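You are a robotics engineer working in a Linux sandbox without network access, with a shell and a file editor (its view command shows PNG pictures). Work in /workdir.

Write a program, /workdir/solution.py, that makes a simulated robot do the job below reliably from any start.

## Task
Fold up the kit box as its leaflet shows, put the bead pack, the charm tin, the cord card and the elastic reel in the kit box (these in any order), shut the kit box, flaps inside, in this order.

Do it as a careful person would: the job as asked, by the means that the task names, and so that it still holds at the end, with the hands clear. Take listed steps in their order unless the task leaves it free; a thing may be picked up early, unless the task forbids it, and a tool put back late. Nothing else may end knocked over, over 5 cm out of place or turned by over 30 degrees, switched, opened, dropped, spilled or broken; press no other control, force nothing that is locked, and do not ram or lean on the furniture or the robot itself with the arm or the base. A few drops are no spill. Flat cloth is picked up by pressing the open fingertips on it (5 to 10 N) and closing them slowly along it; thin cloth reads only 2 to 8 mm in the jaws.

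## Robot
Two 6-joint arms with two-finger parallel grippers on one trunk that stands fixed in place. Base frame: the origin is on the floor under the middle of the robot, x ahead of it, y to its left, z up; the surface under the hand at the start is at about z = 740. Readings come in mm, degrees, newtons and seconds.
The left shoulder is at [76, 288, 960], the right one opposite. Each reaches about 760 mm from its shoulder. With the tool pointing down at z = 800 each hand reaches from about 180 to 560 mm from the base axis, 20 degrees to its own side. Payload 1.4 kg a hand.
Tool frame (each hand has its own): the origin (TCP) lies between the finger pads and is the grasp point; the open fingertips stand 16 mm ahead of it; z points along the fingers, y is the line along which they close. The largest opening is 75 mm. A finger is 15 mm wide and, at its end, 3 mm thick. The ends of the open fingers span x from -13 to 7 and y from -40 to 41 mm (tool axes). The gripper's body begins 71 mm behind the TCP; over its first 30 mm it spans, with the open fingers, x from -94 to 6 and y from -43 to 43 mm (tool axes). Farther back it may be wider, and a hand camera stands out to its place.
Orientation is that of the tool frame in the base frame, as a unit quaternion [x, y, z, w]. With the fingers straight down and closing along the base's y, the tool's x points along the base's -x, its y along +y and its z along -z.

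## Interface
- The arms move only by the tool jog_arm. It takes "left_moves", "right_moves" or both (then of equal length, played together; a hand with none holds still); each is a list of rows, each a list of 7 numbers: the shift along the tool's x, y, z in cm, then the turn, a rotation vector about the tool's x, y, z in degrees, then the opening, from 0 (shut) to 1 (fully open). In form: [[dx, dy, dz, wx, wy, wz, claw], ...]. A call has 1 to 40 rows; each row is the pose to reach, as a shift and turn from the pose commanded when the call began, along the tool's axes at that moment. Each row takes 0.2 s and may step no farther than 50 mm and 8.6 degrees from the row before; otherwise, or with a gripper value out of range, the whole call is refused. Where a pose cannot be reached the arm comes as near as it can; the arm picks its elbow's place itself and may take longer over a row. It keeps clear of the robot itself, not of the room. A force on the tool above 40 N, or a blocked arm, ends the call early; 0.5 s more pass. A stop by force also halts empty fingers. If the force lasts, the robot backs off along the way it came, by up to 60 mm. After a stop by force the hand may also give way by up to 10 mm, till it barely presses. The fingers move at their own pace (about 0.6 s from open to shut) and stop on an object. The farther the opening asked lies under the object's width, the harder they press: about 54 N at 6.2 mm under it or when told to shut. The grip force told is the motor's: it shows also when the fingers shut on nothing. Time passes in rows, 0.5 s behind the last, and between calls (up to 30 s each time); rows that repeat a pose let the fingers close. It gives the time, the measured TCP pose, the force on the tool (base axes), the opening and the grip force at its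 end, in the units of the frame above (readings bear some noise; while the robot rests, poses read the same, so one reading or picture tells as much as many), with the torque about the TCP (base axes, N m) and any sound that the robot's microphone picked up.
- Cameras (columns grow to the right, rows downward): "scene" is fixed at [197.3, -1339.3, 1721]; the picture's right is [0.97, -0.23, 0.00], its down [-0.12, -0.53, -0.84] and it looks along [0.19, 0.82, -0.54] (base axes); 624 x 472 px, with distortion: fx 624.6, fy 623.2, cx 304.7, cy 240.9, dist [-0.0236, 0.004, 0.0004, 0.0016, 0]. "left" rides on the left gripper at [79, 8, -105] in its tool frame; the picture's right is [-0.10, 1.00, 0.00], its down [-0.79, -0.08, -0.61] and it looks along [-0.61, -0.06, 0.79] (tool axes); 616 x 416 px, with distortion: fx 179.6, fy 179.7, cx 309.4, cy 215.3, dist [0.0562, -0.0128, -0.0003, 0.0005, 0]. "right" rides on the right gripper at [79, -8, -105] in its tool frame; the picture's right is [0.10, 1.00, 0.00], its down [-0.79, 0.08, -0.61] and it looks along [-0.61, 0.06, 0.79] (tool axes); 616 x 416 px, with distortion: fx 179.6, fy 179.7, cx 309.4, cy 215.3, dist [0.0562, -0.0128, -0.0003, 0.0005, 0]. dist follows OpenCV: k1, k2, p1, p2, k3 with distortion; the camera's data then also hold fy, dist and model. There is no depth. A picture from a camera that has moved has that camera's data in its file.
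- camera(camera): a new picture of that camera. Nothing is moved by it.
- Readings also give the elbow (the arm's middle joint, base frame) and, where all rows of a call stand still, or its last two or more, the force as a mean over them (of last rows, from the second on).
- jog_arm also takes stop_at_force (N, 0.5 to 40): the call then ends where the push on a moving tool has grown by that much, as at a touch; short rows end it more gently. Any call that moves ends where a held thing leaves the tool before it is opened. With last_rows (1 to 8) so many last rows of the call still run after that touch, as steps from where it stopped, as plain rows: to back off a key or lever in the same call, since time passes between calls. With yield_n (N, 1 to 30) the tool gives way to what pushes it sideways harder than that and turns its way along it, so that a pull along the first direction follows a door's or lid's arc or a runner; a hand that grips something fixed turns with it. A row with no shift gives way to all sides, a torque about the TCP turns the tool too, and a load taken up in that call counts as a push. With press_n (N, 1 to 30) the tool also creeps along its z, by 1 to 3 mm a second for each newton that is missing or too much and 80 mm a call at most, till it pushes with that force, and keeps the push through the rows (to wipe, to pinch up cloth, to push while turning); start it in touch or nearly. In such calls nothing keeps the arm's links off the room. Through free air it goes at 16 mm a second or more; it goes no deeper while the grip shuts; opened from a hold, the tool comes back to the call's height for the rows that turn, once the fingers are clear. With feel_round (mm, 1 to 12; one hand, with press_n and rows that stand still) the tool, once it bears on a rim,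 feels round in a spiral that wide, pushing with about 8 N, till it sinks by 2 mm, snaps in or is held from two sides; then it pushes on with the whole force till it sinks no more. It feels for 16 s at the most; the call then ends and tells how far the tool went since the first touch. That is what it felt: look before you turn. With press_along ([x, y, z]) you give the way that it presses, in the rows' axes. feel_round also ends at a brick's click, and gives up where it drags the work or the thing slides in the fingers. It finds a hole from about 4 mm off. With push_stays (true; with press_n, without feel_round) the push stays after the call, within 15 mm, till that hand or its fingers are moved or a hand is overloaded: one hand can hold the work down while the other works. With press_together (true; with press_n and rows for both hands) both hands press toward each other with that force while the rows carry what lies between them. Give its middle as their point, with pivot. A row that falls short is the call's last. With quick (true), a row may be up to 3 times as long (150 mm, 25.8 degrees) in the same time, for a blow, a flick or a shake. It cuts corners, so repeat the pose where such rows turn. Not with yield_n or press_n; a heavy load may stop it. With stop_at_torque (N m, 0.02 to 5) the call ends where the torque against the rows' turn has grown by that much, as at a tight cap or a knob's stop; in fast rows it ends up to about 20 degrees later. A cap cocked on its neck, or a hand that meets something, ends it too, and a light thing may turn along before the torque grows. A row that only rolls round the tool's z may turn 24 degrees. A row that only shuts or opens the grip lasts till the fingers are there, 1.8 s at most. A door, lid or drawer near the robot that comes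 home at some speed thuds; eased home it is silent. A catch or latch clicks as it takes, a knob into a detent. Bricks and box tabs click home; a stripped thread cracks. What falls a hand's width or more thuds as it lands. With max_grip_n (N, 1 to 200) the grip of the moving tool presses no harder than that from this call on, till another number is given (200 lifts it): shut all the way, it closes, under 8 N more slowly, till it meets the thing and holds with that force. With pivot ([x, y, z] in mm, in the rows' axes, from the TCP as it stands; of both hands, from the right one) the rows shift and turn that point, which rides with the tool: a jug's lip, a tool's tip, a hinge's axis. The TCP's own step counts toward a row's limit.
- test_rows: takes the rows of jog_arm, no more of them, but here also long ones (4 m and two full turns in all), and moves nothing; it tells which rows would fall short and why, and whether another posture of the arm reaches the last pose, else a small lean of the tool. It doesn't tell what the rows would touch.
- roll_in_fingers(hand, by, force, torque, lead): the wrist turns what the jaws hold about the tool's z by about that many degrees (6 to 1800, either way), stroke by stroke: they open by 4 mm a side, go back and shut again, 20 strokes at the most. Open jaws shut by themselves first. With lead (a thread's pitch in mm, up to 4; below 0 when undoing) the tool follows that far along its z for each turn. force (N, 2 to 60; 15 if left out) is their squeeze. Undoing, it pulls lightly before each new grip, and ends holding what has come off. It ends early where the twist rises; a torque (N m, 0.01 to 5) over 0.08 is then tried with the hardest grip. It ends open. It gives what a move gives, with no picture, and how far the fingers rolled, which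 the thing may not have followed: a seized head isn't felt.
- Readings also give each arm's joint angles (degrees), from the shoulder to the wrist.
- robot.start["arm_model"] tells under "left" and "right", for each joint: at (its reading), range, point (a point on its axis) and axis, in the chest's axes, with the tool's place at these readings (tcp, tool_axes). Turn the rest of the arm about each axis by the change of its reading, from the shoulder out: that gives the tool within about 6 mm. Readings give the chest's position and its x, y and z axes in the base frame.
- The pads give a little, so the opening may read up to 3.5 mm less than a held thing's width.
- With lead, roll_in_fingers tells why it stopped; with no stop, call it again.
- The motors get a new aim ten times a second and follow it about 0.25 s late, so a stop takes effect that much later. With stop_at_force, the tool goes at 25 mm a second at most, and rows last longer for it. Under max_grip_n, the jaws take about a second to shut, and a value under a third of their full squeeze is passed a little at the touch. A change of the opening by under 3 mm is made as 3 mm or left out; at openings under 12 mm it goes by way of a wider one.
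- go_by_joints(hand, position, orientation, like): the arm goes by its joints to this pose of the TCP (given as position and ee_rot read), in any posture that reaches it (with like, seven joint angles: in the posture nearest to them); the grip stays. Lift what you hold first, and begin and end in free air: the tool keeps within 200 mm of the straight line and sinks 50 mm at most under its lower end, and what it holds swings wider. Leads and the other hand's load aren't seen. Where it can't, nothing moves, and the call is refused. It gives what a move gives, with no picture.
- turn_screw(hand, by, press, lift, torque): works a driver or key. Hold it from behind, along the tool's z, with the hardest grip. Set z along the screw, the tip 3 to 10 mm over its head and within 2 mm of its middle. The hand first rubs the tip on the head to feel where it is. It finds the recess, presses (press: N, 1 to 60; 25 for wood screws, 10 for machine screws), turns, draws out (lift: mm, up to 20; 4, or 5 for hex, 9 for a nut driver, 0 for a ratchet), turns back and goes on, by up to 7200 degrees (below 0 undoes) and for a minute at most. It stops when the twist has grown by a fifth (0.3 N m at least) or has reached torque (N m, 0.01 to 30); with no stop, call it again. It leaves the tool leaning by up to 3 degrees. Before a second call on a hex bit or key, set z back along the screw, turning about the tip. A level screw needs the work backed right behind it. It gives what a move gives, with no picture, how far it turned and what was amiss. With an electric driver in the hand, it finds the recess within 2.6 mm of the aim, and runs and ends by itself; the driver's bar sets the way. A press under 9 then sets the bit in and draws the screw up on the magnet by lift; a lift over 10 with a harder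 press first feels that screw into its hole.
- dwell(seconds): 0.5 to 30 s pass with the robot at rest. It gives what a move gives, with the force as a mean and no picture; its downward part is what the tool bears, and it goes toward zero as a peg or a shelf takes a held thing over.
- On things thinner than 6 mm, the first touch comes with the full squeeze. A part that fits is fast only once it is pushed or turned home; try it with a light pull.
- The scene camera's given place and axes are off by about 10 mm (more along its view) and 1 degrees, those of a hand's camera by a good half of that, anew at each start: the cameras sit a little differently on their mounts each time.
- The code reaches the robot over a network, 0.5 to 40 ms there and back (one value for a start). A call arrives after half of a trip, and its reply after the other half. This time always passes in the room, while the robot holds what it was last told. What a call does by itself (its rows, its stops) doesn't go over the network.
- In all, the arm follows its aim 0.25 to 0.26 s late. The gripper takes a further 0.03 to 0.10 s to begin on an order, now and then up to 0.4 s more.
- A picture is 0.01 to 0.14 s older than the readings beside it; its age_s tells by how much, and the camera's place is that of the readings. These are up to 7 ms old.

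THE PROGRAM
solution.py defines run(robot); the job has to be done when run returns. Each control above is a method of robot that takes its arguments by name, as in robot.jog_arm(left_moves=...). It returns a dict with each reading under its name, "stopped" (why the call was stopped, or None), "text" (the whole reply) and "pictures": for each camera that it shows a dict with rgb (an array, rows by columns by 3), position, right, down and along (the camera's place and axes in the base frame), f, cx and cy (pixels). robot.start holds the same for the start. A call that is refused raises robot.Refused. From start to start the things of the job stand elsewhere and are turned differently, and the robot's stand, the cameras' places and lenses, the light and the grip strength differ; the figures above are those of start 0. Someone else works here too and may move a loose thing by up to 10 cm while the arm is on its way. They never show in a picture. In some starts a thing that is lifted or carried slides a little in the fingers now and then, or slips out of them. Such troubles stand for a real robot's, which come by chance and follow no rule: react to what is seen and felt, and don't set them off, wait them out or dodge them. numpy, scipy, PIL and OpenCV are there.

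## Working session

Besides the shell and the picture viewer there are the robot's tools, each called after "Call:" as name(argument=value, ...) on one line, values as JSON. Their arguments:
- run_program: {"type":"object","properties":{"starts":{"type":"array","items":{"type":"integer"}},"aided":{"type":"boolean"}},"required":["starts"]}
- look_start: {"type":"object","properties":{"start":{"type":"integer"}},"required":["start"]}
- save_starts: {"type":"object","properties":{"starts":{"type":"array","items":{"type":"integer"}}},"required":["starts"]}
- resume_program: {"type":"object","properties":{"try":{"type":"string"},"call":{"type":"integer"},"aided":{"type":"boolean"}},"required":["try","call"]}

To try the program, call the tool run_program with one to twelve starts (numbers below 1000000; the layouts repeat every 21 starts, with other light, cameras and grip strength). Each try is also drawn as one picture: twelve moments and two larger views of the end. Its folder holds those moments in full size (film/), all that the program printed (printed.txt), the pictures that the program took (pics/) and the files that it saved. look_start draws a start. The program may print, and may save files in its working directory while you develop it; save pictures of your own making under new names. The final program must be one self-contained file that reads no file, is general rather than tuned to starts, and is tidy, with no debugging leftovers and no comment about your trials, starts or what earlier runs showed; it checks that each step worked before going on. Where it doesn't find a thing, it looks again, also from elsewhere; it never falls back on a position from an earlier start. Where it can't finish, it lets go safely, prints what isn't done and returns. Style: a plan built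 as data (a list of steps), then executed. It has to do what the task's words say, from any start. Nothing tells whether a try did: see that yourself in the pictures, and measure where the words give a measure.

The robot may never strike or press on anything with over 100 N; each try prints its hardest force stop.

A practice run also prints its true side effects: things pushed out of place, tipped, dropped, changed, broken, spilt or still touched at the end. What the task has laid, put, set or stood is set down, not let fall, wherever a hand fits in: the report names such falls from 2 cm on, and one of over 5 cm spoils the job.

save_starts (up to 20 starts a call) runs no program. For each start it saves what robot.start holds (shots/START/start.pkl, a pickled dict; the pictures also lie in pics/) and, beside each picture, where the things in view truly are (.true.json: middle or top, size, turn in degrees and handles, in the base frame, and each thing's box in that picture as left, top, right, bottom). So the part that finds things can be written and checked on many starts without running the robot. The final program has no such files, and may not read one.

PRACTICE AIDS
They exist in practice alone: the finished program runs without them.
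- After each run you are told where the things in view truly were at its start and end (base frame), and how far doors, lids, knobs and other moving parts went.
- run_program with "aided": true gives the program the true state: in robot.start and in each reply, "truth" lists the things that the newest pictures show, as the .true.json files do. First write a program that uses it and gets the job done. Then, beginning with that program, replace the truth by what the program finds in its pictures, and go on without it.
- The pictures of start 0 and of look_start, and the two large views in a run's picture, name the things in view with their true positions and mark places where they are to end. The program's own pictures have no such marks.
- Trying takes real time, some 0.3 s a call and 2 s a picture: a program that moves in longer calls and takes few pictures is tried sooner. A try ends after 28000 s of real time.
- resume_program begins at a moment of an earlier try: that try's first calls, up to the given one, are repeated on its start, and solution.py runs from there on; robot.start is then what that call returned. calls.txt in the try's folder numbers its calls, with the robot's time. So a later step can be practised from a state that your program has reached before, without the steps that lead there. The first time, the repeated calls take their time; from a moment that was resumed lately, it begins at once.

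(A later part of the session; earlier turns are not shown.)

```bash
cd /workdir && cat src/i_steps.py
```

```text
# ---------------------------------------------------------------- the steps

class Step:
    """A step has a title, the angles at which it leaves creases, the angles to try when looking how they stand,
    teams of hands that can do it, and a way to perform it."""
    title, result, scans, known_teams = "", {}, (), None

    def card(self, done=False, without=(), also=None):
        """Points on the card as it stands before or after this step, with some creases bent otherwise."""
        angles = {name: angle for step in PLAN[:PLAN.index(self) + done] for name, angle in step.result.items()}
        return card_points({**angles, **(also or {})}, without)

    def teams(self, job):
        self.known_teams = self.known_teams or self.find_teams()
        return self.known_teams


class FoldUp(Step):
    """Bend a flat panel so far that it springs back to where it belongs.

    One finger presses the card onto the table, the other grips the panel's edge, and a roll of the hand takes the
    edge up.  Each such stroke leaves the panel steeper, till the jaws can shut and so fold it over.
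    """
    LEVEL, ROLL, PRESS, DEEPEST = -2.3, 27.0, 21.0, 42.0

    def __init__(self, name, bend, rest, short, alongs):
        self.name, self.bend, self.rest, self.short, self.alongs = name, bend, rest, short, alongs
        self.title, self.result, self.width = f"fold up the {name}", {name: rest}, PANELS[name].width
        self.scans = [{name: np.arange(0, rest + 25, 3)}]
        self.push = -self.PRESS * Z - 3 * PANELS[name].outward

    def find_teams(self):
        first, last = self.inside(0), self.inside(90)
        keys = [(first, self.LEVEL, OPENING), (first, self.ROLL, OPENING), (last, self.ROLL, 10)]
        return [(part,) for hand in HANDS for part in clear_of(self.card(without=[self.name]), parts(
            hand, partial(astride, self.name), keys, self.alongs, (14, 22, 7), (1, -1), gap=OPENING, push=self.push))]

    def inside(self, angle, spare=5.0):
        """How far inside the crease the inner finger stands, so that the outer one clears a panel at this angle."""
        return min(OPENING - spare - self.width * cos(angle), self.DEEPEST)

    def opening(self, inside, roll, angle):
        """The opening at which the outer finger touches the panel: at its edge first, later on its face."""
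        if angle < 90 + roll:
            return inside * cos(roll) + self.width * cos(angle - roll)
        return (inside * sin(angle) + HALF_CARD * (1 + cos(angle))) / sin(angle - roll)

    def stroke(self, arms, part, begin, inside):
        """Take the panel on from an angle; gives the angle to which it was to be bent."""
        hand, flat = part.hand, begin < 10
        at, push, start = partial(part.stroke, inside), {hand: self.push}, self.LEVEL * flat

        def lifted(roll):
            slope = sin(begin - start) + inside * (sin(roll) - sin(start)) / self.width
            return roll + np.degrees(np.arcsin(min(slope, 0.95)))

        def grip(roll, squeeze, **options):
            gap = self.opening(inside, roll, lifted(roll))
            told = max(gap - 12, self.opening(inside, roll, roll + 78), last)
            arms.go({hand: at(roll, gap)}, push, {hand: told}, degrees=2, max_grip_n=squeeze, **options)

        closing = lifted(self.ROLL) > self.ROLL + 55
        end = self.bend if closing else lifted(self.ROLL)
        last = self.opening(inside, self.ROLL, end) - (1 if closing else 7)
        arms.go({hand: shift(z=8) @ at(start, OPENING)})
        arms.go({hand: shift(z=-1) @ at(start, OPENING)}, {hand: -1.5 * Z}, mm=4, hold=1)
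        arms.go({hand: at(start, OPENING)}, {hand: -self.PRESS * Z})
        before = np.inf
        while arms.gap(hand) < before - 1.5:
            before = arms.gap(hand)
            grip(start, 13, hold=2)
        grip(13, 13 if flat else 12)
        grip(self.ROLL, 13 if flat else 8)
        if closing:
            arms.go({hand: at(self.ROLL, last)}, push, {hand: last}, mm=2.5, hold=2, gradually=True, max_grip_n=13)
            arms.wait(12 if end > 140 else 0.5)
        arms.go({hand: at(self.ROLL, arms.gap(hand))}, {hand: -8 * Z})
        arms.go({hand: at(self.ROLL, OPENING)}, {hand: -4 * Z}, {hand: OPENING}, mm=12, gradually=True, max_grip_n=200)
        return end

    def perform(self, job, part):
        arms, tracker, above = job.arms, job.tracker, part.stroke(self.inside(0), 0, OPENING)
        job.approach({part.hand: above}, gap={part.hand: OPENING})
        spare = 5.0
        while spare < 10:
            begin = tracker.angles[self.name]
            end = self.stroke(arms, part, begin, self.inside(begin, spare))
            arms.go({part.hand: [shift(z=35) @ arms.aim(part.hand), shift(z=85) @ above]}, hold=1)
            pictures = job.look(*HANDS, mm=8, unknown=[self.name])
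            tracker.scan(pictures, {self.name: np.arange(max(begin - 9, 0), max(0.6 * end, begin) + 12, 3)})
            if tracker.angles[self.name] > self.rest - self.short:
                return
            spare += 2.5 * (tracker.angles[self.name] < begin + 4)
        raise Failed(f"it stands at {tracker.angles[self.name]:.0f} degrees")


class FoldEar(Step):
    """Swing an ear in past its place, so that it springs back to lie along the wall."""

    def __init__(self, hand, end):
        self.hand, self.name, self.side = hand, f"{hand} {end} ear", f"{hand} side"
        self.title, self.result = f"fold in the {self.name}", {self.name: 88}
        self.scans = [{self.side: np.arange(55, 96, 8), self.name: np.arange(0, 121, 8)}]

    def with_holders(self, workers):
        spots = [(-SIGN[self.hand] * x, 0) for x in (35, 15)]
        return pairs(clear_of(self.card(without=[self.name]), workers, -3),
                     clear_of(self.card(done=True), holders(OTHER[self.hand], spots, OUTWARD[OTHER[self.hand]])))

    def check(self, job):
        job.tracker.expect_angles(self.result)
        angles = job.measure(*self.scans)
        if angles[self.name] < 68:
            raise Failed(f"it stands at {angles[self.name]:.0f} degrees")


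class FoldBackEar(FoldEar):
    def __init__(self, hand):
        super().__init__(hand, "back")

    def find_teams(self):
        keys = [(-45, 45), (25,), (90,), (165,)]
        return self.with_holders(parts(self.hand, partial(at_back_ear, self.hand), keys, (22, 10), (50, 25), (0, 18)))

    def perform(self, job, worker, holder):
        arms, hand, stroke = job.arms, self.hand, worker.stroke
        job.approach({hand: stroke(-45, 45), holder.hand: holder.stroke()})
        job.hold(holder, 12)
        arms.go({hand: stroke(-45, 45)})
        for begin, end in ((-20, 25), (25, 80), (80, 140), (140, 165)):
            push = 1.2 * np.array([-SIGN[hand] * cos(end), -sin(end), 0])
            arms.go({hand: [stroke(angle) for angle in np.linspace(begin, end, 6)[1:]]}, push={hand: push}, mm=10)
        arms.go({hand: [stroke(angle) for angle in (140, 115, 90, 70)]}, mm=15)
        self.check(job)


class FoldFrontEar(FoldEar):
    def __init__(self, hand):
        super().__init__(hand, "front")

    def find_teams(self):
        keys = [(-5,), (90,), (170,)]
        return self.with_holders(parts(self.hand, partial(on_front_ear, self.hand), keys, (10, 25, 40), (10, 24), gap=6))

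    def perform(self, job, worker, holder):
        arms, hand, stroke = job.arms, self.hand, worker.stroke
        begin = job.tracker.angles[self.name] - 5
        job.approach({hand: stroke(begin), holder.hand: holder.stroke()}, gap={hand: 42})
        job.hold(holder, 12)
        arms.go({hand: stroke(begin)})
        arms.go({hand: stroke(begin + 15)}, gap={hand: 22})
        arms.go({hand: stroke(begin + 35)}, gap={hand: 6}, hold=3)
        arms.go({hand: [stroke(angle) for angle in np.linspace(begin + 45, 170, 14)]}, mm=10, degrees=8, hold=2)
        arms.go({hand: [stroke(angle) for angle in (160, 140, 120, 100, 88)]}, gap={hand: 12}, degrees=8)
        self.check(job)


class LockFront(Step):
    """Raise the front wall, roll the inner wall over the ears and press its tabs into their slots."""
    title, result = "raise and lock the front wall", {"front wall": 90, "wall top": 81, "inner wall": 98}
    scans = [{"front wall": np.arange(0, 91, 10), "wall top": np.arange(0, 81, 20), "inner wall": np.arange(0, 99, 14)}]
    TILT = about(np.array([0.0, 260.0, 0.0]), X, -5.5)

    def find_teams(self):
        keys, teams = [(-8,), (12,), (90,), (150,), (200,), (250,)], []
        for hand, s in SIGN.items():
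            workers = parts(hand, at_front, keys, (-s, s), s * np.array([10, -15, 35, -35]), (25, 12, 38))
            grips = parts(OTHER[hand], on_side, [()], (OTHER[hand], hand), (90, 270), (15, 28), (42, 30))
            teams += pairs(workers, grips, 25)
        return teams

    def get_under(self, arms, worker, holder):
        """Tip the front off the table and slide the other hand's fingers under it."""
        wedge, grip = worker.stroke(12), holder.stroke()
        wedge = shift(z=8 - tip_of(wedge)[2]) @ wedge
        arms.go({holder.hand: self.TILT @ grip, worker.hand: shift(y=-32, z=40) @ wedge})
        arms.go({worker.hand: shift(y=-28) @ wedge})
        arms.go({worker.hand: wedge}, mm=8)
        arms.go({holder.hand: grip, worker.hand: wedge}, {holder.hand: (0, -2, -2), worker.hand: (0, 2, 2)}, mm=5, hold=2)

    @staticmethod
    def upright(worker, y, z):
        side, along, pitch = worker.stroke.args
        return reach((along, y, z), turn(Y, side * pitch) @ attitude(270, 0, 0, side))

    def roll(self, job, worker, between):
        """Push the front up and over.  Where the inner wall lands on an ear, shutting the jaws levers it past."""
        hand, stroke, begin = worker.hand, worker.stroke, 12
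        for _ in range(3):
            contact = partial(front_contact, stroke.args[1])
            stage = job.follow(hand, stroke, contact, front_force, begin, 250, front_gap, between)
            if stage > 235:
                return
            if stage < 165:
                break
            begin = 185
            job.braced(hand, self.upright(worker, -57, 36), -5 * Z, gap={hand: 17}, mm=4, hold=3)
            job.braced(hand, stroke(begin), np.zeros(3), gap={hand: front_gap(begin)}, mm=5, hold=1, gradually=True)
        raise Failed("the inner wall does not go over")

    def press_home(self, job, worker):
        """Slide down both walls with a light squeeze, which draws the tabs into the slots; then press on the top."""
        arms, hand, at = job.arms, worker.hand, partial(self.upright, worker)
        arms.heard = ""
        arms.go({hand: at(-55, 15)}, {hand: -2 * Z}, {hand: 22}, mm=4, hold=1)
        arms.go({hand: at(-61, 15)}, {hand: -2 * Z}, {hand: 0}, mm=2, hold=5, max_grip_n=11)
        arms.go({hand: at(-61, 4)}, {hand: -21 * Z}, mm=3, hold=3)
        arms.go({hand: at(-61, 4)}, {hand: -12 * Z}, hold=2, max_grip_n=200)
        arms.go({hand: at(-61, 6)}, gap={hand: 30}, hold=3)
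        arms.go({hand: at(-61, 62)})
        arms.go({hand: at(-60, 60)}, gap={hand: 0}, hold=3)
        arms.go({hand: at(-60, 50)}, mm=5)
        for force in (2, 6, 12, 18):
            arms.go({hand: at(-60, 46)}, {hand: -force * Z}, hold=2)
            if "click" in arms.heard and force > 2:
                return True
        return False

    def perform(self, job, worker, holder):
        arms, stroke, grip = job.arms, worker.stroke, holder.stroke()

        def keep_up():
            """The box goes with the hand that pinches it."""
            held = arms.frame @ arms.pose(holder.hand) @ inverse(grip)
            yaw = bearing(*held[:2, 0])
            corner = apply(held, tip_of(grip)) - turn(Z, yaw) @ tip_of(grip)
            job.tracker.expect_place((*corner[:2], yaw))
            arms.frame = on_table(job.tracker.place)

        job.approach({holder.hand: grip, worker.hand: stroke(-8)}, gap={holder.hand: 48})
        job.pinch(holder)
        self.get_under(arms, worker, holder)
        arms.go({holder.hand: grip}, {holder.hand: -13 * Z})
        keep_up()
        self.roll(job, worker, keep_up)
        clicked = self.press_home(job, worker)
        job.ease(*HANDS)
        arms.go({holder.hand: arms.aim(holder.hand)}, gap={holder.hand: 24}, hold=2)
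        job.tracker.expect_angles({**self.result, **{f"{h} {n}": 90 for h in HANDS for n in ("side", "front ear")}})
        if not clicked:
            raise Failed("the tabs did not click")
        job.measure()


class RaiseLid(Step):
    """Lift the lid by its flap, so that it stays far enough off the table for a hand to get behind it."""
    title, result, SLOPE = "raise the lid", {"back wall": 37, "lid": 3}, 88
    scans = [{"back wall": np.arange(0, 56, 5), "lid": np.arange(0, 31, 5)}]

    def find_teams(self):
        workers = parts("left", on_flap, [(0,), (45,), (self.SLOPE,)], (12, 0, 25), (1,), gap=34)
        upright = np.vstack([self.card(), self.card(also={"back wall": 80, "lid": 15})])
        spots = parts("right", pressing, [()], [(0, 0), (0, 15)], (270, 235, 300), (32, 20), (15, 32), (-1,), push=-13 * Z)
        return pairs(workers, clear_of(upright, spots))

    def perform(self, job, worker, holder):
        arms, hand = job.arms, worker.hand
        stroke = partial(worker.stroke, flap=job.tracker.angles["flap"])
        begin = job.tracker.angles["back wall"] + job.tracker.angles["lid"]

        def contact(slope):
            return tip_of(stroke(slope)), unit(tip_of(stroke(slope + 2)) - tip_of(stroke(slope - 2)))

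        job.approach({hand: stroke(begin, out=45), holder.hand: holder.stroke()}, gap={hand: 34})
        job.hold(holder, 14)
        arms.go({hand: stroke(begin, out=45)})
        arms.go({hand: stroke(begin)}, mm=12)
        job.grip(hand, stroke(begin), "flap")
        job.follow(hand, stroke, contact, lambda slope: 2.0, begin, self.SLOPE, step=15)
        arms.wait(5)
        job.braced(hand, [stroke(slope) for slope in (75, 60, 45)], np.zeros(3), mm=20)
        arms.go({hand: stroke(45)}, gap={hand: 40}, hold=2)
        arms.go({hand: stroke(45, out=50)})
        job.tracker.expect_angles(self.result)
        angles = job.measure(*self.scans)
        if angles["back wall"] + angles["lid"] < 27:
            raise Failed("it lies too low")


class Pack(Step):
    """Take a good from where it lies and set it down on the box's floor."""

    def __init__(self, name):
        self.name, self.good, self.title = name, GOODS[name], f"put the {name} in the box"

    def span(self, camera):
        """The good's size along the jaws, with the camera at a bearing from its length."""
        return self.good.length if camera % 180 else self.good.width

    def obstacles(self):
        """Points on the card and on the goods that are packed before this one."""
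        points = [self.card()]
        for good in (step.good for step in PLAN[:PLAN.index(self)] if isinstance(step, Pack)):
            top = patch(np.subtract(good.slot, 40), np.add(good.slot, 40), 4, 3 + good.height - TABLE)
            points.append(top[good.distance(top, (*good.slot, 0), good.length) < 0])
        return np.vstack(points)

    def best_pick(self, job, hand, camera, pitch):
        """The best grasp that can end with this attitude in the box, and its margin."""
        place, span = job.table.goods[self.name], self.span(camera)
        points = apply(inverse(on_table(place)) @ on_table(job.tracker.place), self.obstacles())
        cameras = camera + np.arange(0, 360, 20 if self.good.round else 180)
        rated = [(None, -np.inf)]
        for play in (24, 10):
            picks = parts(hand, grasp, [((0, 0), job.table.foot(place))], cameras, [pitch], gap=min(span + play, OPENING))
            rated += [(pick, job.planner.margin(pick, on_table([place]), self.name)[0] + pick.cost - 4 * (play < 24))
                      for pick in clear_of(points[norm(points) < 250], picks, 0)]
        return max(rated, key=lambda pair: pair[1])

    def teams(self, job):
        if self.name not in job.table.goods:
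            self.find(job)
        teams, points = [], self.obstacles()
        for hand, camera in itertools.product(("right", "left"), (180, 270, 0, 90)):
            drops = parts(hand, grasp, [(self.good.slot, 3.0)], [camera], (21, 12, 30, 38), gap=self.span(camera) + 6)
            for drop in clear_of(points, drops, 0):
                drop.cost += np.clip(7 - self.best_pick(job, hand, *drop.stroke.args)[1], 0, 50)
                drop.cost += (self.span(camera) > 50) + 2 * (hand == "left")
                teams.append((drop,))
        return teams

    def find(self, job):
        for views in SURVEY:
            if job.spot(self.name, job.view(views)) is not None:
                return
        raise Failed("it is not to be seen")

    def take(self, job, hand, camera, pitch):
        arms, table = job.arms, job.table
        pick, first = self.best_pick(job, hand, camera, pitch)[0], table.goods[self.name]

        def over(height):
            place = table.goods[self.name]
            return inverse(arms.frame) @ on_table(place) @ pick.stroke((0, 0), table.foot(place) + height)

        arms.rise(*HANDS, height=100)
        arms.travel({hand: over(85), OTHER[hand]: None}, gap={hand: OPENING})
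        for height in (42, 20):
            picture = arms.picture(hand)
            if job.spot(self.name, [picture], table.goods[self.name]) is None and job.spot(self.name, [picture]) is None:
                del table.goods[self.name]
                raise Failed("it is gone")
            if norm(table.goods[self.name][:2] - first[:2]) > 30:
                raise Failed("it has been moved")
            arms.go({hand: over(height)}, gap={hand: pick.gap if height < 42 else OPENING}, mm=15, hold=1)
        arms.go({hand: over(0)}, mm=8, hold=1)
        arms.go({hand: over(0)}, gap={hand: 0.0}, hold=6, max_grip_n=16)
        self.check_held(job, hand, camera)
        arms.go({hand: over(58)}, mm=20)

    def check_held(self, job, hand, camera):
        if abs(job.arms.gap(hand) - self.span(camera)) > 7:
            del job.table.goods[self.name]
            raise Failed("it is not between the fingers")

    def perform(self, job, drop):
        arms, hand, (camera, pitch) = job.arms, drop.hand, drop.stroke.args
        self.take(job, hand, camera, pitch)
        self.check_held(job, hand, camera)
        arms.travel({hand: drop.stroke(self.good.slot, 64)})
        self.check_held(job, hand, camera)
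        job.take_in([arms.picture(hand)], job.tracker.place, 4)
        arms.go({hand: drop.stroke(self.good.slot, 52)}, mm=10, hold=1)
        arms.go({hand: drop.stroke(self.good.slot, 8)}, mm=12)
        arms.go({hand: drop.stroke(self.good.slot, 3)}, push={hand: -1.5 * Z}, mm=3, hold=1)
        self.check_held(job, hand, camera)
        del job.table.goods[self.name]
        arms.go({hand: arms.pose(hand)}, gap={hand: arms.gap(hand) + 9}, hold=3, max_grip_n=200)
        arms.rise(hand, height=100)


class Shut(Step):
    """Push the lid over, steer its flap behind the front wall with a finger, and press it down."""
    title, result = "shut the box", {"back wall": 90, "lid": 90, "flap": 90}
    scans = [{"back wall": np.arange(30, 91, 6), "lid": np.arange(0, 97, 6)}]
    RADIUS = 60.0

    def find_teams(self):
        pushers = parts("left", on_lid, [(37, 3, self.RADIUS, 60, 20), (90, 40, self.RADIUS, 40),
                                         (90, 65, self.RADIUS, 35), (90, 90, self.RADIUS, 35)], (15, 28, 0), (1,))
        guides = parts("right", before_box, [(-45, 43, 60), (-45, 43, 60), (-96, 59, 13), (-50, 51, 13)], (20, 30, 10), (-1,))
        return pairs(pushers, guides)

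    def perform(self, job, pusher, guide):
        arms, front = job.arms, guide.stroke
        wall, lid = (job.tracker.angles[name] for name in ("back wall", "lid"))

        def stroke(raised, off=0.0):
            back = min(raised - lid, 91)
            return pusher.stroke(back, raised - back, self.RADIUS, np.interp(raised, [45, 140], [60, 35]), off)

        def contact(raised):
            return tip_of(stroke(raised)), unit(tip_of(stroke(raised + 4)) - tip_of(stroke(raised - 4)))

        behind = stroke(wall + lid, 14)
        job.approach({"left": shift(y=85) @ behind, "right": front(-45, 43, 60)})
        arms.go({"left": shift(y=70, z=25) @ behind, "right": front(-45, 52, 60)})
        arms.go({"right": front(-45, 43, 60)}, push={"right": (0, 1, -12)}, mm=5, hold=2)
        arms.go({"left": behind}, mm=15)
        job.follow("left", stroke, contact, lambda raised: 2.0, wall + lid, 153, step=15)
        arms.go({"left": stroke(154), "right": front(-45, 48, 60)}, push={"left": (0, -1.2, -2.5)})
        job.steer({"left": stroke(154), "right": front(-47, 54, 60)}, 2)
        arms.go({"right": [front(-75, 60, 60), front(-100, 64, 45), front(-98, 59, 13)]}, mm=12, push={"right": arms.push("right")})
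        job.steer({"left": stroke(159), "right": front(-94, 59, 13)}, 2)
        for y, z in ((-78, 59), (-72, 56), (-66, 53), (-60, 51), (-55, 50)):
            job.steer({"left": stroke(158), "right": front(y, z, 13)})
        for _ in range(6):
            job.steer({"left": stroke(158), "right": front(-50, 51, 13)})
            if arms.tip("right")[1] > -53:
                break
        for raised in (162, 166, 169, 170, 170, 170):
            job.steer({"left": stroke(raised), "right": front(-51, 51, 13)})
            if arms.tip("left")[2] < tip_of(stroke(167))[2]:
                break
        arms.go({"right": front(-80, 56, 13)}, mm=10)
        arms.go({"left": stroke(176)}, push={"left": (0, -2, -4)}, mm=4)
        job.steer({"left": stroke(179)}, 3)
        job.ease("left")
        job.tracker.expect_angles(self.result)
        angles = job.measure(*self.scans)
        if angles["back wall"] + angles["lid"] < 170:
            raise Failed("the lid stands open")


PLAN = [
    FoldUp("left side", 160, 85, 12, (0, 25, -25)), FoldUp("right side", 160, 85, 12, (0, 25, -25)),
    FoldBackEar("left"), FoldFrontEar("left"), FoldBackEar("right"), FoldFrontEar("right"),
    LockFront(),
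    FoldUp("flap", 106, 48, 7, (0, 35, -35)),
    FoldUp("left wing", 167, 100, 12, (0, -12, 12)), FoldUp("right wing", 167, 100, 12, (0, -12, 12)),
    RaiseLid(),
    Pack("bead pack"), Pack("cord card"), Pack("charm tin"), Pack("elastic reel"),
    Shut(),
]
ATTEMPTS = 4


def attempt(job, steps):
    """Do the first of these steps; if it fails, look how things stand and try again."""
    for tried in range(ATTEMPTS):
        try:
            if tried:
                job.let_go()
                job.measure(*steps[0].scans)
            return steps[0].perform(job, *job.make_ready(steps))
        except Failed as trouble:
            print(f"{steps[0].title}: {trouble}")
    raise Failed(f"{ATTEMPTS} tries did not do it")


def run(robot):
    job, todo = Job(robot), list(PLAN)
    try:
        job.survey()
        while todo:
            attempt(job, todo)
            todo.pop(0)
    except Failed as trouble:
        print(f"Giving up: {trouble}. Not done: {'; '.join(step.title for step in todo)}.")
    try:
        job.let_go()
    except Failed as trouble:
        print(f"The hands may not be clear: {trouble}.")
```

```bash
cd /workdir && cat src/d_motion.py src/f_planner.py
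```

```text
# ---------------------------------------------------------------- moving the soft arms

FRICTION = np.array([0.22, 0.8, 0.55, 0.45, 0.5, 0.35])     # how far each joint trails its command
STIFFNESS = np.array([80.0, 80.0, 80.0, 10.0, 10.0, 10.0])  # N m per radian
FLEX = np.array([0.14, 0.11, 0.11, 0.02, 0.03, 0.03])       # the links give so much more, unseen by the readings
MOST_LEAD = (120.0, 17.0)                                   # mm, degrees; farther off its command, an arm is blocked
JAW_STEP = 3.5                                              # the least by which the opening can be changed
USABLE = np.maximum(LIMITS + (1, -1), [[-180]] * 2 + [[FOREARM_BEND + 18]] + [[-180]] * 3).T
PARK = np.array([0.0, 12.0, 108.0, 55.0, 90.0, 0.0])        # joint angles out of the other arm's way


def give(hand, q, push):
    """How far the motors give under the push of the tip, and how far that moves the tip and turns the tool."""
    R, origin, centres, axes = arm_chain(hand, q)
    levers = np.cross(axes, (origin + R @ APEX)[..., None, :] - centres)
    radians = (levers @ push[..., None])[..., 0] / 1000 / STIFFNESS
    moved, turned = ((radians[..., None] * rates).sum(-2) for rates in (levers, axes))
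    return np.degrees(radians), moved, np.degrees(turned)


def strain(hand, q, push):
    """A push as a share of the most that the arm can exert."""
    return np.maximum(*(norm(lead) / most for lead, most in zip(give(hand, q, push)[1:], MOST_LEAD)))


@dataclass
class Arm:
    sent: np.ndarray        # the pose that the robot was last told
    target: np.ndarray      # the joint readings that are wanted
    gap: float
    sliding: np.ndarray = field(default_factory=lambda: np.zeros(6))    # which way each joint last went
    push: np.ndarray = field(default_factory=lambda: np.zeros(3))       # the force that the tip exerts
    lead: np.ndarray = field(default_factory=lambda: np.zeros(6))       # how far the motors give under it


class Arms:
    """Moves both tools to true poses, given in a working frame, and lets their tips push."""

    def __init__(self, robot, tracker):
        self.robot, self.tracker, self.reply = robot, tracker, robot.start
        self.frame, self.heard = np.eye(4), ""
        self.arm = {hand: self.at_rest(hand, read_tool(self.reply, hand)) for hand in HANDS}

    def at_rest(self, hand, T):
        return Arm(T, joints_for(hand, T), min(self.gap(hand), OPENING))

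    def joints(self, hand):
        """The joint readings, less what the links give under the load."""
        arm, read = self.arm[hand], joints_for(hand, read_tool(self.reply, hand))
        return read - FLEX * (arm.target + (1 + FLEX) * arm.lead - read)

    def gap(self, hand):
        return self.reply[f"{hand}_finger_gap"]

    def squeeze(self, hand):
        return self.reply[f"{hand}_grasp_force"]

    def pose(self, hand):
        return inverse(self.frame) @ self.tracker.tool(hand, self.joints(hand))

    def aim(self, hand):
        return inverse(self.frame) @ self.tracker.tool(hand, self.arm[hand].target)

    def tip(self, hand):
        return tip_of(self.pose(hand))

    def push(self, hand):
        return self.frame[:3, :3].T @ self.arm[hand].push

    def compliance(self, hand):
        """How far the tip moves per newton along each axis."""
        axes = self.frame[:3, :3]
        return give(hand, self.arm[hand].target, axes.T)[1] @ axes

    def joints_near(self, hand, poses):
        """The joint readings for poses in the base frame; where a joint is at its end, the attitude gives way."""
        def miss(q, T):
            got = self.tracker.tool(hand, q)
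            return np.r_[tip_of(got) - tip_of(T), 0.4 * rotation_vector(T[:3, :3].T @ got[:3, :3])]

        exact = self.tracker.joints(hand, np.array(poses))
        route = np.clip(exact, *USABLE)
        for k in np.flatnonzero((route != exact).any(1)):
            fit = optimize.least_squares(miss, route[k], bounds=USABLE, args=(poses[k],), ftol=1e-3)
            if norm(fit.fun[:3]) > 6:
                raise Failed(f"the {hand} hand cannot reach")
            route[k] = fit.x
        return route

    def go(self, paths, push=None, gap=None, mm=30.0, degrees=6.0, hold=0, **options):
        """Take hands through poses together; hands that are not named keep their pose and push."""
        paths = {h: list(path) if isinstance(path, list) else [path] for h, path in paths.items()}
        count = max(map(len, paths.values()))
        paths = {h: [self.aim(h)] + path + path[-1:] * (count - len(path)) for h, path in paths.items()}
        rows = {h: [] for h in paths}
        for k in range(count):
            n = max(steps_between(path[k], path[k + 1], mm, degrees) for path in paths.values())
            for h, path in paths.items():
                rows[h] += [self.frame @ blend(path[k], path[k + 1], (i + 1) / n) for i in range(n)]
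        self.run({h: self.joints_near(h, poses) for h, poses in rows.items()}, push, gap, hold, **options)

    def run(self, routes, push=None, gap=None, hold=0, gradually=False, **options):
        """Follow rows of joint angles, leading each joint by its friction and by the load it is to bear."""
        commands = {}
        for hand, route in routes.items():
            arm, commands[hand] = self.arm[hand], []
            wanted = self.frame[:3, :3] @ (push or {}).get(hand, np.zeros(3))
            before, arm.gap = arm.gap, float(np.clip((gap or {}).get(hand, arm.gap), 0, OPENING))
            for i, q in enumerate(list(route) + [route[-1]] * hold):
                arm.push = wanted if i or len(route) + hold == 1 else (arm.push + wanted) / 2
                arm.push = arm.push / max(strain(hand, q, arm.push), 1.0)
                lead = give(hand, q, arm.push)[0]
                arm.sliding = np.clip(arm.sliding + 4 * (q - arm.target) + (lead - arm.lead), -1, 1)
                arm.target, arm.lead = q, lead
                command = q + arm.sliding * FRICTION + (1 + FLEX) * lead
                command[2] = max(command[2], FOREARM_BEND + 4)
                to_go = gradually * max(1 - (i + 1) / len(route), 0) * (before - arm.gap)
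                commands[hand].append((tool_at(hand, np.clip(command, *(LIMITS + (0.5, -0.5)).T)),
                                       arm.gap + JAW_STEP * int(to_go / JAW_STEP)))
        self.send([dict(zip(commands, row)) for row in zip(*commands.values())], options)

    def send(self, todo, options):
        """Jog through commanded poses and openings, in calls and steps of the size that the robot takes."""
        def jog(hand, T, gap):
            D = inverse(self.arm[hand].sent) @ T
            return [*map(float, D[:3, 3] / 10), *map(float, rotation_vector(D[:3, :3])), gap / OPENING]

        while todo:
            rows, last = [], {h: self.arm[h].sent for h in todo[0]}
            for row in todo:
                n = max(steps_between(last[h], T, 48, 8.4) for h, (T, _) in row.items())
                rows += [{h: (blend(last[h], T, (i + 1) / n), gap) for h, (T, gap) in row.items()} for i in range(n)]
                last = {h: T for h, (T, _) in row.items()}
            batch, todo = rows[:40], rows[40:]
            moves = {f"{hand}_moves": [jog(hand, *row[hand]) for row in batch] for hand in last}
            try:
                self.reply = self.robot.jog_arm(**moves, **options)
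            except self.robot.Refused as refusal:
                self.halt(refusal)
            text, stopped = self.reply["text"], self.reply["stopped"]
            self.heard += "".join(line for line in text.splitlines() if line.startswith("heard"))
            if stopped and "left the tool" in stopped:
                done = int(stopped.split("row ")[1].split()[0])
                resting = {h: (arm.sent, arm.gap) for h, arm in self.arm.items()}
                todo = [{**resting, **row} for row in batch[min(done, len(batch) - 1):] + todo]
                self.get_in_step()
            elif stopped or "out of reach" in text:
                self.halt(stopped or "a pose was out of reach")
            else:
                for hand, (T, _) in batch[-1].items():
                    self.arm[hand].sent = T

    def halt(self, reason):
        self.get_in_step()
        self.arm = {hand: self.at_rest(hand, self.arm[hand].sent) for hand in HANDS}
        raise Failed(reason)

    def get_in_step(self):
        """After a stop the robot's command is known only roughly; a move by the joints sets it anew."""
        for hand in HANDS:
            self.arm[hand].sent = read_tool(self.reply, hand)
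            try:
                self.reply = self.robot.go_by_joints(
                    hand=hand, position=list(self.reply[f"{hand}_position"]),
                    orientation=list(self.reply[f"{hand}_ee_rot"]), like=list(self.reply[f"{hand}_joint angles"]))
            except self.robot.Refused as refusal:
                print(f"the {hand} arm is out of step: {refusal}")

    def rise(self, *hands, height=110.0, gap=None):
        """Lift hands straight up from where they are till their tips are that high over the table."""
        paths = {}
        for hand in hands:
            T = self.pose(hand)
            lift = TABLE + height - apply(self.frame, tip_of(T))[2]
            if lift > 1:
                self.arm[hand].target = self.joints(hand)
                paths[hand] = shift(z=lift) @ T
        if paths:
            self.go(paths, gap=gap)

    def swing(self, stops):
        """Poses through stops in joint angles, along which no tip sinks under its way's ends."""
        rows = {h: [] for h in stops}
        for k in range(len(next(iter(stops.values()))) - 1):
            n = max(int((abs(q[k + 1] - q[k]) / [5, 5, 6, 7, 7, 8]).max()) + 1 for q in stops.values())
            for hand, q in stops.items():
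                low = min(tip_of(self.tracker.tool(hand, end))[2] for end in q[k:k + 2])
                for share in np.arange(1, n + 1) / n:
                    T = self.tracker.tool(hand, q[k] + share * (q[k + 1] - q[k]))
                    rows[hand].append(shift(z=max(0.0, low - tip_of(T)[2])) @ T)
        return rows

    def travel(self, goals, gap=None):
        """Swing raised hands to far poses (None parks one), round each other if need be."""
        ends = {h: PARK if T is None else self.joints_near(h, [self.frame @ T])[0] for h, T in goals.items()}
        ways = []
        for detour in ((), *[(h,) for h in goals], tuple(goals)):
            stops = {}
            for hand, end in ends.items():
                now = self.arm[hand].target
                aside = [np.r_[PARK[:5], q[5]] for q in (now, end)] if hand in detour else [now] * 2 * bool(detour)
                stops[hand] = [now, *aside, end]
            rows = self.swing(stops)
            poses = [rows.get(h) or itertools.repeat(self.frame @ self.aim(h)) for h in HANDS]
            ways.append((min(hands_apart(*pair) for pair in zip(*poses)), rows))
            if ways[-1][0] > 25:
                break
        rows = max(ways, key=lambda way: way[0])[1]
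        self.run({h: self.joints_near(h, poses) for h, poses in rows.items()}, gap=gap, hold=1)

    def wait(self, seconds):
        self.reply = self.robot.dwell(seconds=seconds)

    def picture(self, hand):
        lens = self.robot.camera(camera=hand)["pictures"][hand]
        flex = joints_for(hand, read_tool(self.reply, hand)) - self.joints(hand)
        return Picture(hand, lens, joints_for(hand, read_camera(lens) @ inverse(self.tracker.mounts[hand])) - flex,
                       self.gap(hand))


# ---------------------------------------------------------------- choosing how and where to work

ENOUGH, AMPLE = 4.0, 11.0       # margins, in degrees of a joint or mm of room
LINK_WIDTH = 95.0               # how near the axes of the two arms' links may come
TRUNK = 185.0                   # the robot's body ends behind this x


@dataclass(eq=False)
class Part:
    """One way for a hand to do its part of a step: a function that gives its poses, and the telling ones."""
    hand: str
    stroke: object
    poses: np.ndarray
    cost: float = 0.0
    gap: float = 0.0
    push: object = None     # the force that it has to exert


def parts(hand, stroke, keys, *options, gap=0.0, push=None):
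    """A part for each choice of the stroke's leading arguments; values that are listed later cost more."""
    found = []
    for choice in itertools.product(*map(enumerate, options)):
        ranks, values = zip(*choice)
        bound = partial(stroke, *values)
        found.append(Part(hand, bound, np.array([bound(*key) for key in keys]), 0.4 * sum(ranks), gap, push))
    return found


def card_points(angles, without=()):
    """Points on the card in the box frame, but for some panels."""
    owners, points = np.r_[RIM_OWNER, FACE_OWNER], np.vstack([RIM_POINT, FACE_POINT])
    keep = ~np.isin(owners, [NAMES.index(name) for name in without])
    return carried(np.array(list(fold(angles).values())), owners[keep], points[keep])


def clear_of(points, options, room=3.0):
    """Those parts in which the hand stays off the table and off those points that stand up from it."""
    def gap_to(part, T):
        local, balls = apply(inverse(T), points[points[:, 2] > 8]), BALLS[part.hand][:-3]
        x, y, back = local[:, 0], abs(local[:, 1]), APEX[2] - local[:, 2]
        fingers = np.max([x - 7, 0.73 * (-x - 0.93 * back), y - part.gap / 2 - 3 - 0.23 * back, -back, back - 87], 0)
        body = norm(local[:, None] - balls[:, :3]) - balls[:, 3]
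        return np.r_[fingers, body.ravel(), apply(T, balls[:, :3])[:, 2] - balls[:, 3]].min()

    return [part for part in options if min(gap_to(part, T) for T in part.poses) > room]


def pairs(firsts, seconds, room=12.0):
    """Those pairs of parts in which the two hands stay apart."""
    def apart(a, b):
        left, right = (a, b) if a.hand == "left" else (b, a)
        return min(hands_apart(*poses) for poses in zip(*np.broadcast_arrays(left.poses, right.poses)))

    return [(a, b) for a in firsts for b in seconds if apart(a, b) > room]


class Planner:
    """Rates teams of parts at places of the box, and finds the way to a better place."""
    STEP = np.array([15.0, 15.0, 7.5])

    def __init__(self, tracker, table):
        self.tracker, self.table = tracker, table

    def margin(self, part, frames, but=None):
        """How far a part stays from the arm's limits and from knocking into things, at each frame."""
        T = frames[:, None] @ part.poses
        q = self.tracker.joints(part.hand, T)
        margin = joint_slack(q).min(1)
        near = margin > -5
        balls = np.vstack([BALLS[part.hand], [[*(APEX + side * part.gap / 2 * Y), 5] for side in (-1, 1)]])
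        centres = balls[:, :3] @ T[near, :, :3, :3].swapaxes(-1, -2) + T[near, :, None, :3, 3]
        room = np.minimum(self.table.room(centres, but), centres[..., 0] - TRUNK) - balls[:, 3]
        support = np.where(centres[..., 2] < TABLE + 4, self.table.from_edge(centres) - 10, AMPLE)
        margin[near] = np.minimum(margin[near], np.minimum(room, support).min((1, 2)))
        if part.push is not None:
            load = strain(part.hand, q[near], (frames[near, :3, :3] @ part.push)[:, None]).max(1)
            margin[near] = np.minimum(margin[near], 30 * (1.25 - load))
        return np.minimum(margin, AMPLE) - part.cost

    def links(self, part, frames):
        """Points along the forearm and the wrist, at each frame and pose."""
        centres = arm_chain(part.hand, self.tracker.joints(part.hand, frames[:, None] @ part.poses))[2][..., 2:5, :]
        return (np.array([[0.5, 0.5, 0], [0.25, 0.75, 0], [0, 1, 0], [0, 0, 1]]) @ centres).astype("f4")

    def rate(self, teams, places):
        """The margin of each team at each place."""
        frames = on_table(np.reshape(places, (-1, 3)))
        margins = {part: self.margin(part, frames) for part in {part for team in teams for part in team}}
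        links = {part: self.links(part, frames) for part in margins if len(teams[0]) > 1}
        rated = np.array([np.min([margins[part] for part in team], 0) for team in teams], "f4")
        for team, row in zip(teams, rated):
            row -= 0.05 * sum(part.cost for part in team)
            if links:
                a, b = (links[part][row > -3] for part in team)
                apart = norm(a[..., None, :] - b[..., None, :, :]).min((1, 2, 3), initial=np.inf)
                row[row > -3] = np.minimum(row[row > -3], (apart - LINK_WIDTH) / 2)
        return rated

    def choose(self, teams):
        """The best team where the box is now, and its margin."""
        margins = self.rate(teams, self.tracker.place)[:, 0]
        return teams[margins.argmax()], margins.max()

    def freedom(self, places):
        """How far the box stays from things, and its floor from tipping over the table's edge."""
        frames = on_table(places)
        outline = carried(np.array(list(fold(self.tracker.angles).values())), RIM_OWNER, RIM_POINT)[RIM_CUT][::5]
        world = np.vstack([outline, grid((-96, 96), (-64, 64), [0])]) @ frames[:, :3, :3].swapaxes(1, 2)
        world += frames[:, None, :3, 3]
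        return np.minimum(self.table.room(world).min(1) * 1.5, self.table.from_edge(world[:, -4:]).min(1) + 15)

    def route(self, grips, coming):
        """Places along which to slide the box, by any of these grips, to where the coming steps' teams can work."""
        here = self.tracker.place
        first, last = (np.round((np.array(end) - here) / self.STEP) for end in ((320, -90, -150), (620, 430, 75)))
        ranges = [np.arange(min(a, 0), max(b, 0) + 1) for a, b in zip(first, last)]
        cells = grid(*ranges)
        places, start = here + cells * self.STEP, np.flatnonzero(~cells.any(1))[0]
        freedom = self.freedom(places)
        nodes = np.flatnonzero(freedom > min(freedom[start], 6) - 3)
        nodes = nodes[(self.rate(grips, places[nodes]).max(0) > 1) | (nodes == start)]
        places, freedom, start = places[nodes], freedom[nodes], np.searchsorted(nodes, start)
        a, b = cKDTree(cells[nodes]).query_pairs(1.8, output_type="ndarray").T
        toll = 1 + np.square(np.maximum(22 - freedom, 0) / 8)
        lengths = norm((places[a] - places[b]) * (1, 1, 3)) * (toll[a] + toll[b]) / 2
        costs, before = sparse.csgraph.dijkstra(sparse.coo_matrix((lengths, (a, b)), (len(nodes),) * 2),
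                                                False, start, True)
        goals = np.flatnonzero(np.isfinite(costs) & (freedom > min(10, freedom[np.isfinite(costs)].max() - 1)))
        margin = self.rate(next(coming), places[goals]).max(0)
        keep = margin >= min(ENOUGH + 3, margin.max() - 1)
        goals, margin = goals[keep], margin[keep]
        for teams in coming:
            joint = np.minimum(margin, self.rate(teams, places[goals]).max(0))
            if joint.max() < ENOUGH + 2:
                break
            goals, margin = goals[joint >= ENOUGH + 2], joint[joint >= ENOUGH + 2]
        path = [goals[np.argmax(50 * margin + 4 * np.minimum(freedom[goals], 30) - costs[goals])]]
        while path[-1] != start:
            path.append(before[path[-1]])
        path = places[path[::-1]]
        path[1:-1] = (path[:-2] + 2 * path[1:-1] + path[2:]) / 4
        return path

    def leg(self, grips, path):
        """The grip that gets farthest along a path, and that much of the path."""
        margins = np.minimum.accumulate(self.rate(grips, path), 1)
        count = max((margins > min(0.5, margins[:, 1].max() - 0.5)).sum(1).max(), 2)
        return grips[margins[:, count - 1].argmax()], path[:count]
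```

```bash
cd /workdir && cat src/a_geometry.py src/b_card.py
```

```text
"""Fold up the kit box, put the four goods into it and shut it.

Lengths are in mm, angles in degrees and forces in N.  The box frame has its
origin on the table under the middle of the box's floor, x toward its right
side, y toward its lid and z up.  The job is the list PLAN at the end.
"""
import itertools
from dataclasses import dataclass, field
from functools import partial

import cv2
import numpy as np
from scipy import ndimage, optimize, sparse
from scipy.spatial import cKDTree
from scipy.spatial.transform import Rotation

HANDS = ("left", "right")
OTHER = {"left": "right", "right": "left"}
SIGN = {"left": -1.0, "right": 1.0}
TABLE = 740.0
X, Y, Z = np.eye(3)


class Failed(Exception):
    """A step did not have its effect."""


# ---------------------------------------------------------------- geometry

def cos(angle):
    return np.cos(np.radians(angle))


def sin(angle):
    return np.sin(np.radians(angle))


def bearing(x, y):
    return np.degrees(np.arctan2(y, x))


def wrap(angle):
    return (angle + 180.0) % 360.0 - 180.0


def norm(v):
    return np.linalg.norm(v, axis=-1)


def unit(v):
    v = np.asarray(v, float)
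    return v / np.maximum(norm(v), 1e-9)[..., None]


def turn(axis, angle):
    """The rotation by an angle about a unit axis."""
    (x, y, z), angle = axis, np.asarray(angle)[..., None, None]
    skew = np.array([[0, -z, y], [z, 0, -x], [-y, x, 0]], float)
    return np.eye(3) + sin(angle) * skew + (1 - cos(angle)) * (skew @ skew)


def rotation_vector(R):
    return np.degrees(Rotation.from_matrix(R).as_rotvec())


def pose(R=np.eye(3), p=(0, 0, 0)):
    T = np.eye(4)
    T[:3, :3], T[:3, 3] = R, p
    return T


def shift(x=0.0, y=0.0, z=0.0):
    return pose(p=(x, y, z))


def inverse(T):
    return pose(T[:3, :3].T, -T[:3, :3].T @ T[:3, 3])


def apply(T, points):
    return np.asarray(points, float) @ T[:3, :3].T + T[:3, 3]


def about(point, axis, angle):
    """The turn about an axis through a point."""
    R = turn(axis, angle)
    return pose(R, point - R @ point)


def blend(A, B, share):
    step = rotation_vector(A[:3, :3].T @ B[:3, :3])
    return pose(A[:3, :3] @ turn(unit(step), share * norm(step)),
                A[:3, 3] + share * (B[:3, 3] - A[:3, 3]))


def steps_between(A, B, mm, degrees):
    """How many steps of at most that size lead from one pose to another."""
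    D = inverse(A) @ B
    return max(1, int(np.ceil(max(norm(D[:3, 3]) / mm, norm(rotation_vector(D[:3, :3])) / degrees))))


def on_table(places):
    """The frames at places (x, y, yaw) on the table."""
    places = np.asarray(places, float)
    T = np.zeros(places.shape[:-1] + (4, 4))
    T[..., 0, 0] = T[..., 1, 1] = cos(places[..., 2])
    T[..., 1, 0] = sin(places[..., 2])
    T[..., 0, 1] = -T[..., 1, 0]
    T[..., :2, 3] = places[..., :2]
    T[..., 2, 2:] = 1.0, TABLE
    T[..., 3, 3] = 1.0
    return T


def grid(*ranges):
    return np.stack(np.meshgrid(*ranges, indexing="ij"), -1).reshape(-1, len(ranges)).astype(float)


# ---------------------------------------------------------------- the arms

SHOULDER = {"left": np.array([60.0, 300.0, 960.0]), "right": np.array([60.0, -300.0, 960.0])}
SHOULDER_LINK, UPPER_ARM, FOREARM, FOREARM_BEND, WRIST_LINK = 20.0, 264.0, 252.2, 13.76, 74.0
WRIST_TO_TCP = np.array([44.0, 0.0, 166.3])
LIMITS = np.array([[-148, 173], [-88, 118], [2, 175], [-88, 88], [2, 178], [-118, 118]], float)
APEX = np.array([6.5, 0.0, 15.5])       # the point of the shut fingers, in the tool frame
OPENING = 75.0


def arm_chain(hand, q):
    """The tool's axes and origin, and a point on each joint's axis with that axis."""
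    s, q = SIGN[hand], np.moveaxis(q, -1, 0)
    swing = turn(Z, s * q[0])
    shoulder = SHOULDER[hand] + SHOULDER_LINK * swing[..., 0]
    elbow = shoulder + UPPER_ARM * (swing @ turn(Y, q[1]))[..., 2]
    knuckle = elbow + FOREARM * (swing @ turn(Y, q[1] + q[2] - FOREARM_BEND))[..., 2]
    pitched = swing @ turn(Y, q[1] + q[2] + q[3])
    wrist = knuckle + WRIST_LINK * pitched[..., 2]
    R = pitched @ turn(X, s * (q[4] - 90)) @ turn(Z, s * q[5])
    points = np.stack([shoulder - SHOULDER_LINK * swing[..., 0], shoulder, elbow, knuckle, wrist, wrist], -2)
    axes = np.stack([s * swing[..., 2], *[swing[..., 1]] * 3, s * pitched[..., 0], s * R[..., 2]], -2)
    return R, wrist + R @ WRIST_TO_TCP, points, axes


def tool_at(hand, q):
    return pose(*arm_chain(hand, q)[:2])


def joints_for(hand, T):
    """The joint angles for tool poses; out of reach, the elbow's comes out overstretched."""
    s, R = SIGN[hand], T[..., :3, :3]
    w = T[..., :3, 3] - R @ WRIST_TO_TCP - SHOULDER[hand]
    heading = bearing(w[..., 0], w[..., 1])
    c, n = cos(heading)[..., None], sin(heading)[..., None]
    ahead, aside = c * R[..., 0, :] + n * R[..., 1, :], c * R[..., 1, :] - n * R[..., 0, :]
    yaw = -np.degrees(np.arcsin(np.clip(aside[..., 2], -1, 1)))
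    pitch = bearing(R[..., 2, 2], ahead[..., 2]) % 360
    roll = bearing(aside[..., 1], aside[..., 0])
    out = np.hypot(w[..., 0], w[..., 1]) - SHOULDER_LINK - WRIST_LINK * sin(pitch)
    up = w[..., 2] - WRIST_LINK * cos(pitch)
    span = np.hypot(out, up)
    cosine = (span ** 2 - UPPER_ARM ** 2 - FOREARM ** 2) / (2 * UPPER_ARM * FOREARM)
    bend = np.degrees(np.arccos(np.clip(cosine, -1, 1)))
    lift = bearing(up, out) - bearing(UPPER_ARM + FOREARM * cos(bend), FOREARM * sin(bend))
    elbow = bend + FOREARM_BEND - np.maximum(span - UPPER_ARM - FOREARM, 0)
    return np.stack([s * heading, lift, elbow, pitch - lift - elbow, 90 + s * yaw, s * roll], -1)


def joint_slack(q):
    """How far the joints stay from their limits and the elbow from being straight."""
    slack = np.minimum(q - LIMITS[:, 0], LIMITS[:, 1] - q).min(-1)
    return np.minimum(slack, 0.6 * (q[..., 2] - FOREARM_BEND - 18))


def hand_balls(hand):
    """Spheres (x, y, z, radius) in the tool frame that cover a gripper and its camera."""
    body = [(x, y, -86, 22) for x in (-76, -44, -12) for y in (-25, 25)]
    neck = [(-44, 0, z, 33) for z in (-120, -145)] + [(-44, 0, -166, 40)]
    camera = [(80, -8 * SIGN[hand], -116, 24), (45, 0, -125, 10), (15, 0, -125, 10)]
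    fingers = [(-20, 0, -50, 22), (-50, 0, -58, 20), (-8, 0, -18, 14)]
    return np.array(body + neck + camera + fingers, float)


BALLS = {hand: hand_balls(hand) for hand in HANDS}


def hands_apart(left, right):
    """The gap between the two hands at these tool poses."""
    a, b = apply(left, BALLS["left"][:, :3]), apply(right, BALLS["right"][:, :3])
    return (norm(a[:, None] - b) - BALLS["left"][:, 3, None] - BALLS["right"][:, 3]).min()


def attitude(toward, lean, pitch=0.0, side=1):
    """A downward tool whose jaws close along the bearing `toward` and which leans that way.

    The camera sits to the left of that bearing (side 1) or to its right (-1),
    and the hand also pitches toward the camera.
    """
    upright = np.column_stack([side * Y, side * X, -Z])
    return turn(Z, toward) @ turn(Y, lean) @ upright @ turn(Y, -pitch)


def facing(camera, pitch=0.0):
    """A downward tool with its camera toward a bearing."""
    return attitude(camera - 90, 0.0, pitch)


def reach(point, R, across=0.0):
    """The tool pose that brings the fingers' point, or one beside it along the jaws, to a point."""
    return pose(R, np.asarray(point, float) - R @ (APEX + across * Y))


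def tip_of(T):
    return apply(T, APEX)


# ---------------------------------------------------------------- the box's card

HALF_CARD = 1.5


@dataclass
class Panel:
    """A convex piece of the flat blank; it folds up about a crease through `hinge`."""
    parent: str
    hinge: tuple
    outward: tuple
    corners: np.ndarray

    def __post_init__(self):
        self.hinge = np.array([*self.hinge, HALF_CARD], float)
        self.outward = np.array([*self.outward, 0], float)
        self.axis = np.cross(self.outward, Z)
        self.corners = np.array(self.corners, float)
        self.width = ((self.corners - self.hinge[:2]) @ self.outward[:2]).max()
        edges = np.roll(self.corners, -1, 0) - self.corners
        self.normals = unit(edges[:, ::-1] * (1, -1))
        self.bounds = (self.normals * self.corners).sum(1)

    def covers(self, points):
        return (points[..., :2] @ self.normals.T <= self.bounds).all(-1)


def make_panels():
    def both(half):
        return half + [(-x, y) for x, y in half[::-1]]

    panels = {
        "floor": Panel(None, (0, 0), (0, 1), both([(96.5, -64), (96.5, 64)])),
        "front wall": Panel("floor", (0, -64), (0, -1), both([(96.5, -107), (96.5, -64)])),
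        "wall top": Panel("front wall", (0, -107), (0, -1), both([(93.5, -114), (93.5, -107)])),
        "inner wall": Panel("wall top", (0, -114), (0, -1), both([(90.9, -154.8), (93.5, -114)])),
        "back wall": Panel("floor", (0, 64), (0, 1), both([(96, 64), (96, 107)])),
        "lid": Panel("back wall", (0, 107), (0, 1), both([(92, 107), (92, 225)])),
        "flap": Panel("lid", (0, 225), (0, 1), both([(86.9, 225), (74.5, 260)])),
    }
    side = [(96.5, -61), (139.6, -61), (139.6, 61), (96.5, 61)]
    front_ear = [(99, -116.3), (127.8, -116.3), (137.8, -96.2), (137.8, -61), (99, -61)]
    back_ear = [(99, 61), (137.4, 61), (137.4, 93.7), (127, 113.8), (99, 113.8)]
    wing = [(92, 114), (99.2, 116.6), (113.4, 129.9), (126.1, 152.9), (126.1, 206.2), (92, 218.7)]
    for hand, s in SIGN.items():
        for name, parent, (x, y), outward, corners in (
                ("side", "floor", (96.5, 0), (s, 0), side),
                ("front ear", f"{hand} side", (118, -61), (0, -1), front_ear),
                ("back ear", f"{hand} side", (118, 61), (0, 1), back_ear),
                ("wing", "lid", (92, 180), (s, 0), wing)):
            mirrored = (np.array(corners) * (s, 1))[::int(s)]
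            panels[f"{hand} {name}"] = Panel(parent, (s * x, y), outward, mirrored)
    return panels


PANELS = make_panels()
NAMES = list(PANELS)
CREASES = NAMES[1:]


def lineage(name):
    """A panel and those that it hangs on."""
    return [name] + lineage(PANELS[name].parent) if name else []


MOVED_BY = np.array([[crease in lineage(name) for crease in CREASES] for name in NAMES])


def fold(angles):
    """Each panel's place in the box frame, as a motion from where it lies in the flat blank."""
    places = {"floor": np.eye(4)}
    for name in CREASES:
        panel = PANELS[name]
        places[name] = places[panel.parent] @ about(panel.hinge, panel.axis, angles.get(name, 0.0))
    return places


def rim_samples(spacing=4.0):
    """Points round the panels: their panel, place, outward normal and whether the card is cut there."""
    owners, points, normals = [], [], []
    for index, panel in enumerate(PANELS.values()):
        for a, b, normal in zip(panel.corners, np.roll(panel.corners, -1, 0), panel.normals):
            for along in np.arange(3.0, norm(b - a) - 2.5, spacing):
                point = a + along * unit(b - a)
                if not (point[1] < -150 and 32 < abs(point[0]) < 74):       # the tabs
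                    owners.append(index)
                    points.append([*point, HALF_CARD])
                    normals.append([*normal, 0.0])
    owners, points, normals = np.array(owners), np.array(points), np.array(normals)
    creased = np.any([panel.covers(points + 0.5 * normals) for panel in PANELS.values()], axis=0)
    return owners, points + HALF_CARD * normals * creased[:, None], normals, ~creased


def face_samples(spacing=12.0):
    """Points within the panels, with their panel."""
    points = grid(np.arange(-132, 133, spacing), np.arange(-150, 256, spacing), [HALF_CARD])
    owners = np.full(len(points), -1)
    for index, panel in enumerate(PANELS.values()):
        owners[(points[:, :2] @ panel.normals.T <= panel.bounds - 3).all(1)] = index
    return owners[owners >= 0], points[owners >= 0]


RIM_OWNER, RIM_POINT, RIM_NORMAL, RIM_CUT = rim_samples()
FACE_OWNER, FACE_POINT = face_samples()


def carried(places, owners, points):
    """Points of the flat blank, moved with their panels."""
    return np.einsum("nij,nj->ni", places[owners, :3, :3], points) + places[owners, :3, 3]


def first_card(places, eye, rays):
    """How many times its length each ray from the eye goes till it meets the card."""
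    nearest = np.full(len(rays), np.inf)
    for panel, place in zip(PANELS.values(), places):
        start, way = apply(inverse(place), eye), rays @ place[:3, :3]
        face = HALF_CARD + np.sign(start[2] - HALF_CARD) * HALF_CARD
        far = (face - start[2]) / np.where(abs(way[:, 2]) < 1e-9, 1e-9, way[:, 2])
        hit = (far > 0) & (far < nearest) & panel.covers(start + far[:, None] * way)
        nearest[hit] = far[hit]
    return nearest
```

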